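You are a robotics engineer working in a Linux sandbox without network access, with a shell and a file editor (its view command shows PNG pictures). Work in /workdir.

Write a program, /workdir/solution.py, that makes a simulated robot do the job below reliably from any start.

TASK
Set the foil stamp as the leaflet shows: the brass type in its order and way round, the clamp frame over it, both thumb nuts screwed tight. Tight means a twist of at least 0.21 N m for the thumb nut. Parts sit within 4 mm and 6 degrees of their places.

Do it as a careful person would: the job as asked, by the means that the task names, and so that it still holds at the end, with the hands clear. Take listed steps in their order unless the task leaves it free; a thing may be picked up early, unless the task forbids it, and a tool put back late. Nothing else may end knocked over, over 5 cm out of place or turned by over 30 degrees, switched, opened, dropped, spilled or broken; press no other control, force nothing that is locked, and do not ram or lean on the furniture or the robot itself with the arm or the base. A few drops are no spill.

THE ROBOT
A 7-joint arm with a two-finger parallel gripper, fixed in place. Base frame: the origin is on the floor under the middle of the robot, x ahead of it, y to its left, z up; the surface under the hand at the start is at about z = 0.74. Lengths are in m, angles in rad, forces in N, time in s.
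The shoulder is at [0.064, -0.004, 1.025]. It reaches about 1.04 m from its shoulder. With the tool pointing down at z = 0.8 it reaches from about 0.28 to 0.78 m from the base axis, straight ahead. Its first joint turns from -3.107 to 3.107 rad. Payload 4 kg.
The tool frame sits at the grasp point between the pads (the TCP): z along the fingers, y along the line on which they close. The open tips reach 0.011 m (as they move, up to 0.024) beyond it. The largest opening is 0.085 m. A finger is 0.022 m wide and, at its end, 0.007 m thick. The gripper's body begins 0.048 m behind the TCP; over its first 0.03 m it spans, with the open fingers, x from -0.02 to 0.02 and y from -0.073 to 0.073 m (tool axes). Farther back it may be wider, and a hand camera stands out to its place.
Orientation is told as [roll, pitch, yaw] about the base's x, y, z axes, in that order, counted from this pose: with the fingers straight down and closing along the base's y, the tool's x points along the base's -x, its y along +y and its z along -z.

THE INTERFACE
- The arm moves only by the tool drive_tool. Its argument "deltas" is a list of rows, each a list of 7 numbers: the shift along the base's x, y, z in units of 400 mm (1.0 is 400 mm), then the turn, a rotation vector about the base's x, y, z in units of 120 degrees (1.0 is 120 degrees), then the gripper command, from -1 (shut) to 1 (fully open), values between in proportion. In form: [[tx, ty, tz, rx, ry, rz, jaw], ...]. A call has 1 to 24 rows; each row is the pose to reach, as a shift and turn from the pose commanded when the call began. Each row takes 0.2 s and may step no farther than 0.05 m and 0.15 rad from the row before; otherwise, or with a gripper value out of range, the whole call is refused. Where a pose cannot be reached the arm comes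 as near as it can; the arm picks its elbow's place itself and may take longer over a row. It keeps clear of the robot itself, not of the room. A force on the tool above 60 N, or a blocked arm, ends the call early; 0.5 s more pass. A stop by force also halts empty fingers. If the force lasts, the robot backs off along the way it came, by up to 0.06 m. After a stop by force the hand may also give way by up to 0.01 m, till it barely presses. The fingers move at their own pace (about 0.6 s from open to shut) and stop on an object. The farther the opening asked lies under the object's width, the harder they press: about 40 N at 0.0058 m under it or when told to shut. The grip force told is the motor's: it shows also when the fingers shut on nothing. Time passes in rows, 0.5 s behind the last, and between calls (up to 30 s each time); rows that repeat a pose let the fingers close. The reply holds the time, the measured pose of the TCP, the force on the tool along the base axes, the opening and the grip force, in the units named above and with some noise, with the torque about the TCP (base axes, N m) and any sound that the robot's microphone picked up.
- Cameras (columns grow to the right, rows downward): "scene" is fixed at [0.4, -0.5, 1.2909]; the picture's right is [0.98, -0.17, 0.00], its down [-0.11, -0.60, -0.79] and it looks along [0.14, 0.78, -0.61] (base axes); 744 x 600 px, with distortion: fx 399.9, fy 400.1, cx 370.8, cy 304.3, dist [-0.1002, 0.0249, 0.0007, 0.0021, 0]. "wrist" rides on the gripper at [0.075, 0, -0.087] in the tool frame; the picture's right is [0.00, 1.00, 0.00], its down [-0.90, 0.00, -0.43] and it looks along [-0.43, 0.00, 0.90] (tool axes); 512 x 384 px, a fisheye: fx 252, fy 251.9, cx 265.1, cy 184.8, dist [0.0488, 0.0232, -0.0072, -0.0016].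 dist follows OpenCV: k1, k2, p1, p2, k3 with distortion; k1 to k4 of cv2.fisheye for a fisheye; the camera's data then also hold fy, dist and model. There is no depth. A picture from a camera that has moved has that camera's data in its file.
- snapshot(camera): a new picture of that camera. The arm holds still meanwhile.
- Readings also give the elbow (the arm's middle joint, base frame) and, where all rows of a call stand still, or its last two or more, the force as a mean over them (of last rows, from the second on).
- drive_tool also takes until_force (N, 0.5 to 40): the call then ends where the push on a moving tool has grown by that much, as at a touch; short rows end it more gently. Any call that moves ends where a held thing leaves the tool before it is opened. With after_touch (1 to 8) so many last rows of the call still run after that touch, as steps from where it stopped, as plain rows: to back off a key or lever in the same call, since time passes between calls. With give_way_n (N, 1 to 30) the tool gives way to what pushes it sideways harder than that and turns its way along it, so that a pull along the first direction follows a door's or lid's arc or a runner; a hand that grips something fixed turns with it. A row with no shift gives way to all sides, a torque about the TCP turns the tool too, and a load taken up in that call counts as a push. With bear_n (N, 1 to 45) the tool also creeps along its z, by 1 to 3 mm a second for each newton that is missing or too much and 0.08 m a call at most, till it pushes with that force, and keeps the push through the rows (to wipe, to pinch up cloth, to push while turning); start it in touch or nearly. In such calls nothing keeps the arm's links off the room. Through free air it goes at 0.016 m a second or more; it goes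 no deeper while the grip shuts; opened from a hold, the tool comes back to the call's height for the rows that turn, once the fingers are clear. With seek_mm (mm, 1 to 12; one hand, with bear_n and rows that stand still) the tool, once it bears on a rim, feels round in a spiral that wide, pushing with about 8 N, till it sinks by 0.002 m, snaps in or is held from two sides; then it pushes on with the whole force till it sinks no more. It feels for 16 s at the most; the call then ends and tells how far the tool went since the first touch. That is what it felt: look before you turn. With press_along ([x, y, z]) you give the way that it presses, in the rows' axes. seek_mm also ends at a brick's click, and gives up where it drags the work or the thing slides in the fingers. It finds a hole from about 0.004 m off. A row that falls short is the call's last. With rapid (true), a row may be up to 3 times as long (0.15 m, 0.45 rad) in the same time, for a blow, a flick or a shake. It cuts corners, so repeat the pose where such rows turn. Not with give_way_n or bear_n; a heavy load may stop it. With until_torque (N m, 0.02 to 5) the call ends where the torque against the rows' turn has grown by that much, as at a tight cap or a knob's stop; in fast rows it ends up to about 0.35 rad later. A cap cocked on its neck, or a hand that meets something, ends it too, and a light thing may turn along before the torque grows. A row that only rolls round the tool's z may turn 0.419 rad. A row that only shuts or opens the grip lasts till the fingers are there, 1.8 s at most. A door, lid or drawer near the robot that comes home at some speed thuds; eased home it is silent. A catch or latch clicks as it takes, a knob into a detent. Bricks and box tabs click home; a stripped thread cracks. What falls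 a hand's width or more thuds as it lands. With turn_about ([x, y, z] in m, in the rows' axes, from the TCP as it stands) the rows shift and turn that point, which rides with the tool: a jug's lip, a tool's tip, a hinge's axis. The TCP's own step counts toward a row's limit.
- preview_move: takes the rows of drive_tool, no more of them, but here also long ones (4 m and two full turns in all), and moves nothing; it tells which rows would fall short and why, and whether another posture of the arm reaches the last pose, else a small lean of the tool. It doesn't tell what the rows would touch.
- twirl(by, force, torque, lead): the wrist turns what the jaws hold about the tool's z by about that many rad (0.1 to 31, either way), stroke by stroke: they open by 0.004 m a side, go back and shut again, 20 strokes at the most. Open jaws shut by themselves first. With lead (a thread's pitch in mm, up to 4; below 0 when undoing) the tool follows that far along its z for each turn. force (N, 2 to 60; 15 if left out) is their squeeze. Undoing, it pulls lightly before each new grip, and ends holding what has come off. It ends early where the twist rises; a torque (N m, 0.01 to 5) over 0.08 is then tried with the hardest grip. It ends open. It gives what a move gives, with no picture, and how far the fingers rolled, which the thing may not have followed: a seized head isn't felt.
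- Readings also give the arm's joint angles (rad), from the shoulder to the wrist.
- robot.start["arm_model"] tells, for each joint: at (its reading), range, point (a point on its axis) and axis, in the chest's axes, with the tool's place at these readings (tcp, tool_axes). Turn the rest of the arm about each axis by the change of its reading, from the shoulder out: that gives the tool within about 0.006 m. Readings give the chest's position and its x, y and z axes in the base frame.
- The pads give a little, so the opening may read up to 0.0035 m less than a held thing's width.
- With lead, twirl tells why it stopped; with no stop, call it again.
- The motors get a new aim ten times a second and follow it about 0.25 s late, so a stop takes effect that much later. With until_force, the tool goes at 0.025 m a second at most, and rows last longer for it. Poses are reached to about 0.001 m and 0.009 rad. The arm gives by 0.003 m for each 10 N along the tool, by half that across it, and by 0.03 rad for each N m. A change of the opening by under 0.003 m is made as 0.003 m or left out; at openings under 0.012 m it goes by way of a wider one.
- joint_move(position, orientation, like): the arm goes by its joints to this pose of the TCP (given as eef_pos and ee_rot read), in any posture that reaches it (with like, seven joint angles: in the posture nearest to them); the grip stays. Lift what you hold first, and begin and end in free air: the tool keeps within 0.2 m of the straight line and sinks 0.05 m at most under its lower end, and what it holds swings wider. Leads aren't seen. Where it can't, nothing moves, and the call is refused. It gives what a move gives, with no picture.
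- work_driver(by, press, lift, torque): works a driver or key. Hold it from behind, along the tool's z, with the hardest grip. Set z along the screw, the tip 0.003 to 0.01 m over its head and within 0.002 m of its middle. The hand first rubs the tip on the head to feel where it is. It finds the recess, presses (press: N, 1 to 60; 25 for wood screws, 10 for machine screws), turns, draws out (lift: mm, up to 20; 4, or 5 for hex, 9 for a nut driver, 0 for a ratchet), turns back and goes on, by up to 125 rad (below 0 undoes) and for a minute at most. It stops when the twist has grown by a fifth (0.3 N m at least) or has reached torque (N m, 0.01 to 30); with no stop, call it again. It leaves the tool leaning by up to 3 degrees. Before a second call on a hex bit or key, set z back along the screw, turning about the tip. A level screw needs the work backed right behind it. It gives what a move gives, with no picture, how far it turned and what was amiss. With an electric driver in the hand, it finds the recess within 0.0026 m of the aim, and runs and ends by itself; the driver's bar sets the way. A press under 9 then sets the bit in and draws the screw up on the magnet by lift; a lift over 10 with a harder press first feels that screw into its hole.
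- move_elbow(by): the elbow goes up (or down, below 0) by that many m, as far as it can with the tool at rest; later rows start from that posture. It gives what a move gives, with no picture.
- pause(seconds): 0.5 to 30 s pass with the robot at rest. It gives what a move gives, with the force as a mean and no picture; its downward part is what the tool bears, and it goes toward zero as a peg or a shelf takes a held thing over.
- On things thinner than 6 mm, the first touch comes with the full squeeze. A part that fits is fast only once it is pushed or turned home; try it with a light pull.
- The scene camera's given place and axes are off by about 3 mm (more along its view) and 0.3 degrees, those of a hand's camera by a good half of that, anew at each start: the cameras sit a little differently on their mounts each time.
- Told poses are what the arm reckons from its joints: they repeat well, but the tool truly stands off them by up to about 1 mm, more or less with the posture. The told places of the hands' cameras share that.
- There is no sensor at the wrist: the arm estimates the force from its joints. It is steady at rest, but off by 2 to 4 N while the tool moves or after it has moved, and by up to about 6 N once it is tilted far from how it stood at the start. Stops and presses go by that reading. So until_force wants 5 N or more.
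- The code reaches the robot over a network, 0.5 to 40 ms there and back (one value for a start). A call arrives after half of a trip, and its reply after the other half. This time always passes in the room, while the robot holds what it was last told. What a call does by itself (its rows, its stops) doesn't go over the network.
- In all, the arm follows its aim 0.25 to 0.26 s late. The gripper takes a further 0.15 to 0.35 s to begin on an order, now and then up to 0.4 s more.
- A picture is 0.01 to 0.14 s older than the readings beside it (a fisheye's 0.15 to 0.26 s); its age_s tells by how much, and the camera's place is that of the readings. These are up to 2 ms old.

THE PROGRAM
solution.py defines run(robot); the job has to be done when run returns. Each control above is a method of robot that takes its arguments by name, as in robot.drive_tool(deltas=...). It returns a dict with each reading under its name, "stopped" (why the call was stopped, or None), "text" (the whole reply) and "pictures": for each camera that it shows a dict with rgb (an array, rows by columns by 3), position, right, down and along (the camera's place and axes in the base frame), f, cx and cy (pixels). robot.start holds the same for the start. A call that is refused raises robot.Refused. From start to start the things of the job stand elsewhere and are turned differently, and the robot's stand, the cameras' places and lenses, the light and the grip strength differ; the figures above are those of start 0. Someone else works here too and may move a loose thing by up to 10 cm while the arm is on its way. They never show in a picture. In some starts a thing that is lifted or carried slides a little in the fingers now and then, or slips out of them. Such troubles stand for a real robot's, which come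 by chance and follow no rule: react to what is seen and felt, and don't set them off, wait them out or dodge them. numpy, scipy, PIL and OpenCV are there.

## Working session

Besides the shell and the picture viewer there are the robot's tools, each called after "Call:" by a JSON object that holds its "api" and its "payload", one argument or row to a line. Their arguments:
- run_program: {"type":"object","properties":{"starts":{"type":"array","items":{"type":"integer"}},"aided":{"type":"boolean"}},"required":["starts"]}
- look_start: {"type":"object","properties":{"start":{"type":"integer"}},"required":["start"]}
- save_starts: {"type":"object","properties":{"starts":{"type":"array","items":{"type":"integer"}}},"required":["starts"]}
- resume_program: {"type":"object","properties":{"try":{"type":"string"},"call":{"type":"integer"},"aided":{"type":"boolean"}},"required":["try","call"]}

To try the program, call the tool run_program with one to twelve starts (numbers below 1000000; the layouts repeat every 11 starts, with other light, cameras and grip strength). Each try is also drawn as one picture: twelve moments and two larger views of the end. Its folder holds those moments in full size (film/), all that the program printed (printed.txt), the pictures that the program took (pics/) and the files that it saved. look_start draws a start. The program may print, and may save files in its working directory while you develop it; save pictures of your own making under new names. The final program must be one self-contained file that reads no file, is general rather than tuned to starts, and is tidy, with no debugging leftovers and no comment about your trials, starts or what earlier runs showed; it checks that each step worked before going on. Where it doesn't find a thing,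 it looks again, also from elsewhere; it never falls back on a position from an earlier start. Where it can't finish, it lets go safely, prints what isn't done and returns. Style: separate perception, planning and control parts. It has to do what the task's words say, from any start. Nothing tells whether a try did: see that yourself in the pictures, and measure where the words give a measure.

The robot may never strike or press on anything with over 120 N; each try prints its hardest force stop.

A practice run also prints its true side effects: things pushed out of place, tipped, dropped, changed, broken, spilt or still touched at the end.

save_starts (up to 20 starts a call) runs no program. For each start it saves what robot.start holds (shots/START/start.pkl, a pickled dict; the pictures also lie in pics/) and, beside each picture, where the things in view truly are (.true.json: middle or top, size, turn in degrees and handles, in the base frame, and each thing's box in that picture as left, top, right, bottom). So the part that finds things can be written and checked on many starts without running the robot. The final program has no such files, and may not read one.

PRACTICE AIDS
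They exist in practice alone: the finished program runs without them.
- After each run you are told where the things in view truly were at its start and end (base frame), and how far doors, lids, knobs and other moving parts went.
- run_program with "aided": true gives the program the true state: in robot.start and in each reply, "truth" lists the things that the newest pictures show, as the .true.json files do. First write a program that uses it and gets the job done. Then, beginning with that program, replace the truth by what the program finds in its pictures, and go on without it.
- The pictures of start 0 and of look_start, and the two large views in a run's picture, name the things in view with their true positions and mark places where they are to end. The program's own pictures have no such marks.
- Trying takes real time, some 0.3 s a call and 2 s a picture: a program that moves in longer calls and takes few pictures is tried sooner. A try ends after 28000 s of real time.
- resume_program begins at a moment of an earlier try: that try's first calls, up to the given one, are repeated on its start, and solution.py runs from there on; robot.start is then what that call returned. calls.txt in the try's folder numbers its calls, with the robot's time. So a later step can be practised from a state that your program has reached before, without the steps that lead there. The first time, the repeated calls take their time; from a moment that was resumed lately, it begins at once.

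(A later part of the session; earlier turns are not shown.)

View /tmp/n1.png

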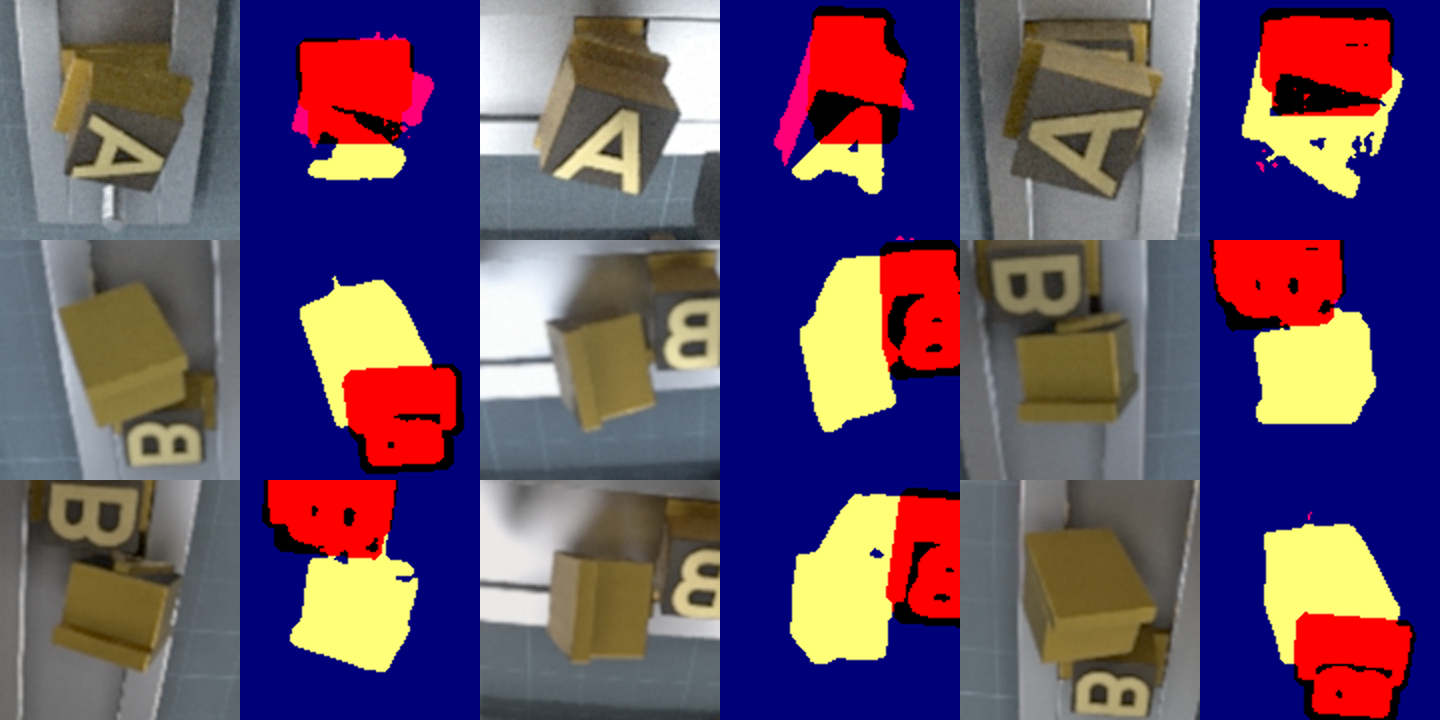

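```bash
cd /workdir && cat dev/build.sh && wc -l src/* && cat src/10_geometry.py src/20_models.py
```

```text
#!/bin/bash
cd /workdir
python3 - "$@" <<'PY'
import glob,sys
s=''.join(open(f).read() for f in sorted(glob.glob('src/[0-9]*.py')))
s=s.replace('#GLYPHS\n',open('src/glyphs.txt').read())
open('dev/sol.py','w').write(s)
if len(sys.argv)>1:
    extra=''.join(open(f).read() for f in sys.argv[1:] if f!='final')
    open('solution.py','w').write(s+extra)
PY
  150 src/10_geometry.py
  187 src/20_models.py
  182 src/30_camera.py
  578 src/40_finding.py
  364 src/50_planning.py
  117 src/70_control.py
  315 src/80_job.py
   12 src/glyphs.txt
 1905 total
"""Set the foil stamp: seven brass types in the holder, the clamp frame over them, two thumb nuts tight.

The file has five parts: geometry, models of the things, perception, planning and control. The job itself
comes last. Lengths are in metres, angles in radians.
"""
import itertools
from contextlib import suppress
from dataclasses import dataclass
from functools import cache, partial

import cv2
import numpy as np
from scipy import fft, ndimage
from scipy.spatial.transform import Rotation

# ======================================================================================================
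# Geometry
# ======================================================================================================

X, Y, Z = np.eye(3)
TAU = 2 * np.pi
TOOL_DOWN = np.diag([-1.0, 1.0, -1.0])
HALF_TURN = np.array([0, 0, 0, 0, 0, np.pi])


def best_of(scored):
    """The pair with the highest score among pairs of score and item."""
    return max(scored, key=lambda pair: pair[0], default=(-np.inf, None))


def norm(v):
    return np.linalg.norm(v, axis=-1)


def unit(v):
    return v / (norm(v)[..., None] + 1e-12)


def turn(vector):
    """Rotation matrix of a rotation vector."""
    return cv2.Rodrigues(np.array(vector, float))[0]


def turn_vector(matrix):
    return Rotation.from_matrix(matrix).as_rotvec()


def turn_onto(a, b):
    """Rotation vector of the shortest turn that takes direction a to direction b."""
    axis = np.cross(a, b)
    return unit(axis) * np.arctan2(norm(axis), np.dot(a, b))


def angle_between(a, b):
    return float(np.arccos(np.clip(np.dot(unit(a), unit(b)), -1, 1)))


def angle_about(axis, a, b):
    """The signed angle from a to b about an axis that is square to both."""
    return float(np.arctan2(np.cross(a, b) @ axis, a @ b))


def heading(angle):
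    return np.array([np.cos(angle), np.sin(angle), 0.0])


def wrap(angle):
    return (angle + np.pi) % TAU - np.pi


class Pose:
    """A rigid transform. `a @ b` chains two; calling one maps points."""

    def __init__(self, p=(0, 0, 0), R=np.eye(3)):
        self.p, self.R = np.array(p, float), np.array(R, float)

    def __matmul__(self, other):
        return Pose(self(other.p), self.R @ other.R)

    def __call__(self, points):
        return np.asarray(points, float) @ self.R.T + self.p

    def local(self, points):
        return (np.asarray(points, float) - self.p) @ self.R

    def inverse(self):
        return Pose(-self.p @ self.R, self.R.T)

    def shifted(self, shift):
        return Pose(self.p + shift, self.R)

    def stepped(self, step):
        """Moved by a shift and a rotation vector, both in its own axes."""
        return self @ Pose(step[:3], turn(step[3:]))

    def step_to(self, other):
        relative = self.inverse() @ other
        return np.r_[relative.p, turn_vector(relative.R)]

    def levelled(self):
        return Pose(self.p, turn(turn_onto(self.R[:, 2], Z)) @ self.R)

    @property
    def tilt(self):
        return angle_between(self.R[:, 2], Z)

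    @property
    def yaw(self):
        level = self.levelled().R
        return float(np.arctan2(level[1, 0], level[0, 0]))


def flat_pose(p, yaw):
    return Pose(p, turn(Z * yaw))


def box(half_x, half_y, low, high, x=0.0, y=0.0):
    """An axis-aligned box as its two extreme corners."""
    return np.array([[x - half_x, y - half_y, low], [x + half_x, y + half_y, high]])


def box_edge_points(one_box, spacing):
    """Points along the twelve edges of a box."""
    counts = np.ceil((one_box[1] - one_box[0]) / spacing).astype(int) + 1
    index = np.indices(counts).reshape(3, -1).T
    index = index[((index == 0) | (index == counts - 1)).sum(axis=1) >= 2]
    return one_box[0] + index / (counts - 1) * (one_box[1] - one_box[0])


def box_distance(points, boxes):
    """Distance of each point from the nearest box, below zero inside."""
    nearest = np.full(len(points), np.inf)
    for low, high in boxes:
        out = np.maximum(low - points, points - high)
        nearest = np.minimum(nearest, norm(np.maximum(out, 0)) + np.minimum(out.max(axis=1), 0))
    return nearest


def hidden(points, eye, boxes, grow=-1e-4):
    """Whether the line from each point to the eye passes through one of the boxes."""
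    way = eye - points
    way = 1 / np.where(np.abs(way) < 1e-9, 1e-9, way)
    result = np.zeros(len(points), bool)
    for low, high in boxes:
        a, b = (low - grow - points) * way, (high + grow - points) * way
        enter, leave = np.minimum(a, b).max(axis=1), np.maximum(a, b).min(axis=1)
        result |= (enter < leave) & (leave > 0) & (enter < 1)
    return result


# ======================================================================================================
# Models of the things and of the hand
# ======================================================================================================

TABLE_Z = 0.74
MAT_SIZE = (0.70, 0.30, 0.008)
MAT_Z = TABLE_Z + MAT_SIZE[2]

# A type's own axes: origin under its foot, x along the row, y towards the letter's top, z out of its face.
# The leaflet sets the types from the holder's +x end on, with the red stripe on the holder's -y side.
WORD = ("B", "A", "K", "E", "R", "Y", "heart")
TYPE_WIDTH = {"B": 0.0195, "A": 0.0256, "K": 0.0224, "E": 0.0180, "R": 0.0207, "Y": 0.0237, "heart": 0.0266}
FLANGE_LENGTH, FLANGE_HEIGHT = 0.033, 0.005
BODY_LENGTH, BODY_HEIGHT, TYPE_HEIGHT = 0.024, 0.0218, 0.024

# The ways a part can rest, by the turns it takes to stand it up: on its foot, on a side, upside down.
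TYPE_LIES = ([Z * 0], [s * way for way in (Y * np.pi / 2, X * np.radians(104)) for s in (1, -1)], [X * np.pi])
NUT_LIES = ([Z * 0], [heading(TAU * i / 12) * np.pi / 2 for i in range(12)], [X * np.pi])

# Outlines of the mirrored letters as x, y pairs in tenths of a millimetre; later rings are counters.
#GLYPHS

HOLDER_SIZE = (0.280, 0.060, 0.013)
POCKET_LENGTH, POCKET_WIDTH, POCKET_FLOOR = 0.160, 0.0344, 0.008
STUD_X, STUD_RADIUS, STUD_TOP = 0.120, 0.004, 0.030
FRAME_SIZE = (0.272, 0.048, 0.0054)
WINDOW_LENGTH, WINDOW_WIDTH, FRAME_HOLE_RADIUS = 0.163, 0.027, 0.0046
FRAME_BAR, FRAME_BAR_Y = (FRAME_SIZE[1] - WINDOW_WIDTH) / 2, (FRAME_SIZE[1] + WINDOW_WIDTH) / 4
NUT_RADIUS, NUT_HOLE_RADIUS, NUT_HEIGHT = 0.0138, 0.004, 0.0124
COLLAR_RADIUS, COLLAR_HEIGHT = 0.0075, 0.003
REST_X, REST_SIZE = 0.1, (0.010, 0.060, 0.008)
THREAD_PITCH, TIGHT_TWIST = 0.00125, 0.21
# The heights of a nut's underside on the holder: where it meets the thread, and down on the frame.
NUT_START, NUT_SEAT = STUD_TOP - 0.0045, HOLDER_SIZE[2] + FRAME_SIZE[2]

MAX_OPENING, FINGER_HALF_WIDTH = 0.085, 0.011


class Shape:
    """A rigid thing: boxes that fill it, and points on its edges with the edges' directions."""

    def __init__(self, boxes, edges, marking=()):
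        self.boxes = np.array(boxes)
        lines = list(edges) + list(marking)
        self.points = np.vstack([points for points, _ in lines])
        self.tangents = np.vstack([tangents for _, tangents in lines])
        # A marking lies on a face that looks along z, with its brighter side to the left of its edges.
        self.is_marking = np.arange(len(self.points)) >= sum(len(points) for points, _ in edges)
        self.hull = np.vstack([box_edge_points(one, 0.006) for one in self.boxes])
        self.size = np.ptp(self.hull, axis=0)
        self.centre = self.hull.min(axis=0) + self.size / 2


@dataclass(eq=False)
class Thing:
    """A thing on the table. `looks` counts the close looks it has had, `sure` whether its pose fits the pictures."""
    name: str
    shape: Shape
    pose: Pose
    sure: bool = False
    looks: int = 0

    @property
    def centre(self):
        return self.pose(self.shape.centre)

    @property
    def is_on_side(self):
        return abs(self.pose.R[2, 2]) < 0.5

    def covers(self, points, margin):
        """Whether each point lies over the outline of this level thing, widened by a margin."""
        return (np.abs(self.pose.local(points)[..., :2]) < self.shape.size[:2] / 2 + margin).all(axis=-1)


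def line(a, b, spacing, inset=0.0015):
    a, b = np.array(a, float), np.array(b, float)
    length = norm(b - a)
    count = max(1, round((length - 2 * inset) / spacing))
    along = length / 2 + (np.arange(count) - (count - 1) / 2) * spacing
    return a + along[:, None] * unit(b - a), np.tile(unit(b - a), (count, 1))


def rectangle(length, width, z, spacing):
    corners = [(length / 2 * i, width / 2 * j, z) for i, j in ((1, 1), (-1, 1), (-1, -1), (1, -1))]
    return [line(corners[i - 1], corners[i], spacing if i % 2 else min(spacing, width / 9)) for i in range(4)]


def hollow(edges):
    """Edges turned round, so that the solid lies to their left also where they bound a hole."""
    return [(points, -tangents) for points, tangents in edges]


def circle(x, z, radius, count):
    ways = np.array([heading(TAU * i / count) for i in range(count)])
    return ways * radius + (x, 0, z), np.cross(Z, ways)


def rim_boxes(size, length, width, low):
    """Four boxes round a rectangular opening."""
    side, end = (size[1] - width) / 4, (size[0] - length) / 4
    return ([box(size[0] / 2, side, low, size[2], y=s * (width / 2 + side)) for s in (-1, 1)]
            + [box(end, size[1] / 2, low, size[2], x=s * (length / 2 + end)) for s in (-1, 1)])


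def glyph_rings(letter):
    return [np.array(ring.split(), float).reshape(-1, 2) * 1e-4 for ring in GLYPHS[letter]]


def glyph_covers(letter, points):
    """How much of each point of the type's face the letter covers, from 0 to 1, with a soft edge."""
    depth = [[cv2.pointPolygonTest((ring * 1e3).astype(np.float32), (1e3 * x, 1e3 * y), True) for x, y in points]
             for ring in glyph_rings(letter)]
    depth = np.min([depth[0]] + [np.negative(counter) for counter in depth[1:]], axis=0)
    return np.clip(0.5 + depth / 1.4, 0, 1)


def type_shape(width, letter=None):
    w, flange, body = np.array([width, FLANGE_LENGTH, BODY_LENGTH]) / 2 - 0.00015
    edges = rectangle(2 * w, 2 * body, BODY_HEIGHT, 0.002) + rectangle(2 * w, 2 * flange, 0, 0.002)
    for s in (-1, 1):
        edges.append(line((-w, s * flange, FLANGE_HEIGHT), (w, s * flange, FLANGE_HEIGHT), 0.003))
        for x in (-w, w):
            edges += [line((x, s * body, FLANGE_HEIGHT), (x, s * body, BODY_HEIGHT), 0.002),
                      line((x, s * body, FLANGE_HEIGHT), (x, s * flange, FLANGE_HEIGHT), 0.0015, 0.0008),
                      line((x, s * flange, 0), (x, s * flange, FLANGE_HEIGHT), 0.0015, 0.0008)]
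    marking = [line((*ring[i - 1], TYPE_HEIGHT), (*ring[i], TYPE_HEIGHT), 0.0012, 0.0005)
               for ring in (glyph_rings(letter) if letter else []) for i in range(len(ring))]
    return Shape([box(w, flange, 0, FLANGE_HEIGHT), box(w, body, 0, BODY_HEIGHT)], edges, marking)


def nut_shape():
    """A disc on a collar, with the origin under the collar."""
    slabs = [box(*NUT_RADIUS * heading(angle)[:2], COLLAR_HEIGHT, NUT_HEIGHT) for angle in np.radians([15, 35, 55, 75])]
    rims = [circle(0, z, NUT_RADIUS, 36) for z in (COLLAR_HEIGHT, NUT_HEIGHT)]
    rims += [circle(0, 0, radius, 24) for radius in (COLLAR_RADIUS, NUT_HOLE_RADIUS)]
    return Shape(slabs + [box(0.0053, 0.0053, 0, COLLAR_HEIGHT)], rims, hollow([circle(0, NUT_HEIGHT, NUT_HOLE_RADIUS, 24)]))


TYPES = {letter: type_shape(width, letter) for letter, width in TYPE_WIDTH.items()}
BLANKS = {letter: type_shape(width) for letter, width in TYPE_WIDTH.items()}
NUT = nut_shape()
MAT = Shape([box(MAT_SIZE[0] / 2, MAT_SIZE[1] / 2, -MAT_SIZE[2], 0)], rectangle(*MAT_SIZE[:2], 0, 0.012))
REST = Shape([box(REST_SIZE[0] / 2, REST_SIZE[1] / 2, -REST_SIZE[2], 0)], rectangle(*REST_SIZE[:2], 0, 0.005))
HOLDER = Shape(
    [box(HOLDER_SIZE[0] / 2, HOLDER_SIZE[1] / 2, 0, POCKET_FLOOR)]
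    + rim_boxes(HOLDER_SIZE, POCKET_LENGTH, POCKET_WIDTH, 0)
    + [box(STUD_RADIUS, STUD_RADIUS, 0, STUD_TOP, x=s * STUD_X) for s in (-1, 1)],
    rectangle(*HOLDER_SIZE, 0.005) + rectangle(POCKET_LENGTH, POCKET_WIDTH, HOLDER_SIZE[2], 0.005))
FRAME = Shape(
    rim_boxes(FRAME_SIZE, WINDOW_LENGTH, WINDOW_WIDTH, 0),
    [edge for z in (0, FRAME_SIZE[2])
     for edge in rectangle(*FRAME_SIZE[:2], z, 0.005) + hollow(rectangle(WINDOW_LENGTH, WINDOW_WIDTH, z, 0.005))]
    + [circle(s * STUD_X, FRAME_SIZE[2], FRAME_HOLE_RADIUS, 14) for s in (-1, 1)])


def tip_reach(opening):
    """How far the finger tips stand beyond the TCP."""
    return float(np.interp(opening, [0, 0.024, 0.036, 0.048, 0.060, 0.085],
                           [0.0235, 0.0232, 0.0223, 0.0209, 0.0183, 0.0118]))


def finger_boxes(opening):
    """Fingers, links and palm in the tool frame."""
    tip, pad = tip_reach(opening), opening / 2
    boxes = [box(0.02, 0.073, -0.100, -0.048)]
    for s in (-1, 1):
        boxes += [box(FINGER_HALF_WIDTH, 0.0037, tip - 0.038, tip, y=s * (pad + 0.0037)),
                  box(FINGER_HALF_WIDTH, 0.0065, tip - 0.038, tip - 0.017, y=s * (pad + 0.0065)),
                  box(0.0195, 0.017, -0.048, tip - 0.037, y=s * (pad + 0.014))]
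    return boxes


def hand_boxes(opening):
    """The whole hand with its wrist, its camera and the other fittings."""
    return finger_boxes(opening) + [box(0.040, 0.040, -0.30, -0.095), box(0.020, 0.016, -0.115, -0.080, x=0.080),
                                    box(0.013, 0.022, -0.120, -0.080, x=-0.043),
                                    box(0.024, 0.047, -0.165, -0.133, x=0.060)]


def type_place(letter):
    """A type's place on the holder: pushed up towards the pocket's +x end, the last one midway in the room left."""
    before = sum(TYPE_WIDTH[other] for other in WORD[:WORD.index(letter)])
    x = -before / 2 if letter == WORD[-1] else POCKET_LENGTH / 2 - before - TYPE_WIDTH[letter] / 2
    return Pose((x, 0, POCKET_FLOOR))
```

```bash
cd /workdir && cat src/30_camera.py
```

```text
# ======================================================================================================
# Perception
# ======================================================================================================

class HandCamera:
    """Where the hand's camera sits: as the robot tells it, and the correction found by calibration."""

    def __init__(self):
        self.correction = Pose()
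        self.mounts = []

    def picture(self, data, tool, opening):
        u, _, vt = np.linalg.svd(np.array([data["right"], data["down"], data["along"]], float).T)
        told = Pose(data["position"], u @ vt)
        self.mounts.append(tool.inverse() @ told)
        first = self.mounts[0]
        mount = first.stepped(np.median([first.step_to(other) for other in self.mounts], axis=0))
        return Picture(data, told, told @ mount.inverse(), opening, self)

    @property
    def mount(self):
        return self.mounts[0] @ self.correction


class Picture:
    """One fisheye picture, with the places of camera and tool at which it was taken."""

    def __init__(self, data, told, tool, opening, camera):
        self.told, self.tool, self.opening, self.camera = told, tool, opening, camera
        self.focal = np.array([data["f"], data.get("fy", data["f"])])
        self.centre = np.array([data["cx"], data["cy"]])
        self.dist = np.array(data["dist"], float)
        self.rgb = np.asarray(data["rgb"], np.float32)
        self.grey = self.rgb @ np.float32([0.45, 0.45, 0.1])
        # Logarithms of the colours, balanced so that the brightest quarter of the picture is grey.
        self.logs = np.log(cv2.GaussianBlur(self.rgb, (0, 0), 0.9) + 6)
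        bright = np.median(self.logs[self.grey >= np.percentile(self.grey, 75)], axis=0)
        self.logs -= bright - bright.mean()

    @property
    def pose(self):
        return self.told @ self.camera.correction

    @property
    def eye(self):
        return self.pose.p

    def project(self, points):
        local = self.pose.local(points)
        radius = norm(local[..., :2]) + 1e-12
        angle = np.arctan2(radius, local[..., 2])
        bent = angle * np.polyval(np.r_[self.dist[3::-1], 1], np.minimum(angle, 1.5) ** 2)
        return local[..., :2] * (bent / radius)[..., None] * self.focal + self.centre

    def sees(self, points, grow=0.002, cover=()):
        """Whether each point is in the picture, and neither behind the fingers nor behind the things that cover."""
        pixels = self.project(points)
        size = np.array(self.rgb.shape[1::-1])
        seen = ((pixels > 3) & (pixels < size - 4)).all(axis=1) & (norm(pixels - self.centre) < 0.535 * size[0])
        seen[seen] = ~hidden(self.tool.local(points[seen]), self.tool.local(self.eye),
                             finger_boxes(self.opening), grow)
        for thing in cover:
            seen[seen] = ~hidden(thing.pose.local(points[seen]), thing.pose.local(self.eye), thing.shape.boxes,
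                                 max(grow / 2, 0.001))
        return seen

    def sample(self, image, points):
        """Values of an image of this picture at a two-dimensional array of points."""
        return cv2.remap(image, self.project(points).astype(np.float32), None, cv2.INTER_LINEAR)


def plane_grid(pose, half_x, half_y, spacing):
    """Points on the x-y plane of a pose; columns run along its x, rows along its y."""
    xs, ys = (np.arange(-round(half / spacing), round(half / spacing) + 1) * spacing for half in (half_x, half_y))
    return pose(np.stack([*np.meshgrid(xs, ys), np.zeros((len(ys), len(xs)))], axis=-1))


# ---- Fitting a shape's edges to pictures -------------------------------------------------------------

@dataclass
class EdgeMatch:
    """Edge points found in a picture: pixels moved per metre of shift, and pixels to the seen edge."""
    points: np.ndarray
    slopes: np.ndarray
    offsets: np.ndarray
    weights: np.ndarray
    expected: int


def match_edges(picture, shape, pose, reach, cover=()):
    """Look across each visible edge, up to `reach` pixels, for the step in colour."""
    eye = pose.local(picture.eye)
    facing = unit(eye - shape.points)[:, 2] > 0.2
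    points = pose(shape.points)
    visible = np.where(shape.is_marking, facing, ~hidden(shape.points, eye, shape.boxes))
    visible &= picture.sees(points, 0.0007, cover)
    points, marking = points[visible], shape.is_marking[visible]
    if not len(points):
        return EdgeMatch(points, points, np.zeros(0), np.zeros(0), 0)
    pixels = picture.project(points)
    motion = np.stack([(picture.project(points + 1e-5 * axis) - pixels) / 1e-5 for axis in (X, Y, Z)], axis=2)
    along = unit(np.einsum("nij,nj->ni", motion, shape.tangents[visible] @ pose.R.T))
    across = np.c_[along[:, 1], -along[:, 0]]

    steps = np.arange(-reach - 2, reach + 2.01, 0.25)
    lines = pixels[:, None] + steps[None, :, None] * across[:, None]
    profile = np.mean([cv2.remap(picture.rgb, (lines + side * along[:, None]).astype(np.float32), None, cv2.INTER_CUBIC)
                       for side in (-0.8, 0, 0.8)], axis=0)
    change = 4 * ndimage.gaussian_filter1d(profile, 2.5, axis=1, order=1)
    strength = np.where(marking[:, None], change.sum(axis=2) / np.sqrt(3), norm(change))
    inner = strength[:, 1:-1]
    peaks = (inner >= strength[:, :-2]) & (inner > strength[:, 2:]) & (np.abs(steps[1:-1]) <= reach)
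    merit = peaks * np.sqrt(np.maximum(inner, 0)) * np.exp(-0.5 * (steps[1:-1] / (0.8 * reach)) ** 2)
    rows, best = np.arange(len(points)), merit.argmax(axis=1) + 1
    before, peak, after = (strength[rows, best + i] for i in (-1, 0, 1))
    offsets = steps[best] + 0.125 * (before - after) / np.minimum(before - 2 * peak + after, -1e-6)
    found = (merit.max(axis=1) > 0) & (peak > 2.5)
    weights = np.clip(peak / 9, 0, 1) * np.where(marking, 2.0, 1.0)
    return EdgeMatch(points[found], np.einsum("ni,nij->nj", across, motion)[found], offsets[found], weights[found],
                     len(points))


def pose_jacobian(match, pose):
    slopes = match.slopes @ pose.R
    return np.c_[slopes, np.cross(pose.local(match.points), slopes)]


def robust_step(jacobian, offsets, weights, scale, stiffness, pull):
    """The step that best explains the offsets, outliers aside, against springs that draw it towards `pull`."""
    step = np.zeros(jacobian.shape[1])
    for width in (4 * scale, 2 * scale, scale, scale, scale):
        weighted = jacobian.T * (weights / (1 + ((offsets - jacobian @ step) / width) ** 2))
        step = np.linalg.solve(weighted @ jacobian + np.diag(stiffness), weighted @ offsets + stiffness * pull)
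    return step


FREE = (0.01, 0.01, 0.01, 0.5, 0.5, 0.5)
LEVEL = (0.01, 0.01, 0.01, 1e-5, 1e-5, 0.5)
ON_PLANE = (0.01, 0.01, 1e-6, 1e-5, 1e-5, 0.5)
ALONG_ROW = (0.01, 0.01, 0.003, 0.002, 0.05, 0.5)


def refine(shape, pose, pictures, reaches=(4, 3, 2, 1.5), slack=FREE, cover=(), axes=Pose()):
    """Fit a pose to the pictures. `slack` is how freely it moves along and about `axes`, which ride with it."""
    start = riding = pose @ axes
    for reach in reaches:
        matches = [match_edges(picture, shape, riding @ axes.inverse(), reach, cover) for picture in pictures]
        riding = riding.stepped(robust_step(
            np.vstack([pose_jacobian(match, riding) for match in matches]),
            np.concatenate([match.offsets for match in matches]),
            np.concatenate([match.weights for match in matches]),
            max(0.4, reach / 5), 1 / np.square(slack), riding.step_to(start)))
    return riding @ axes.inverse()


def edge_support(shape, pose, pictures, cover=(), blur=0.9):
    """The share of the visible edge points that lie on an edge in the pictures, give or take `blur` pixels."""
    matches = [match_edges(picture, shape, pose, 2.2 * blur, cover) for picture in pictures]
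    on_edge = sum((np.minimum(m.weights, 1) * np.exp(-0.5 * (m.offsets / blur) ** 2)).sum() for m in matches)
    return on_edge / max(sum(match.expected for match in matches), 30)


def refine_around(shape, pose, pictures, shifts, slack, cover=()):
    """The best supported of the fits that begin at these shifts along the shape's x and y, with its support."""
    fits = [refine(shape, pose @ Pose((x, y, 0)), pictures, (6, 4, 3, 1.5), slack, cover)
            for x, y in itertools.product(shifts, repeat=2)]
    return best_of((edge_support(shape, fit, pictures, cover), fit) for fit in fits)


def calibrate(camera, thing, pictures, cover):
    """Fit the camera's correction together with the place of a level thing of known height."""
    slack = np.r_[[0.003] * 3, [0.002] * 3, ON_PLANE]
    for reach in (12, 8, 5, 3, 2, 2):
        matches = [match_edges(picture, thing.shape, thing.pose, reach, cover) for picture in pictures]
        jacobian = np.vstack([np.c_[-pose_jacobian(match, picture.pose), pose_jacobian(match, thing.pose)]
                              for match, picture in zip(matches, pictures)])
        step = robust_step(jacobian, np.concatenate([match.offsets for match in matches]),
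                           0.1 * np.concatenate([match.weights for match in matches]), max(0.5, reach / 5),
                           1 / slack ** 2, np.r_[camera.correction.step_to(Pose()), np.zeros(6)])
        camera.correction, thing.pose = camera.correction.stepped(step[:6]), thing.pose.stepped(step[6:]).levelled()
```

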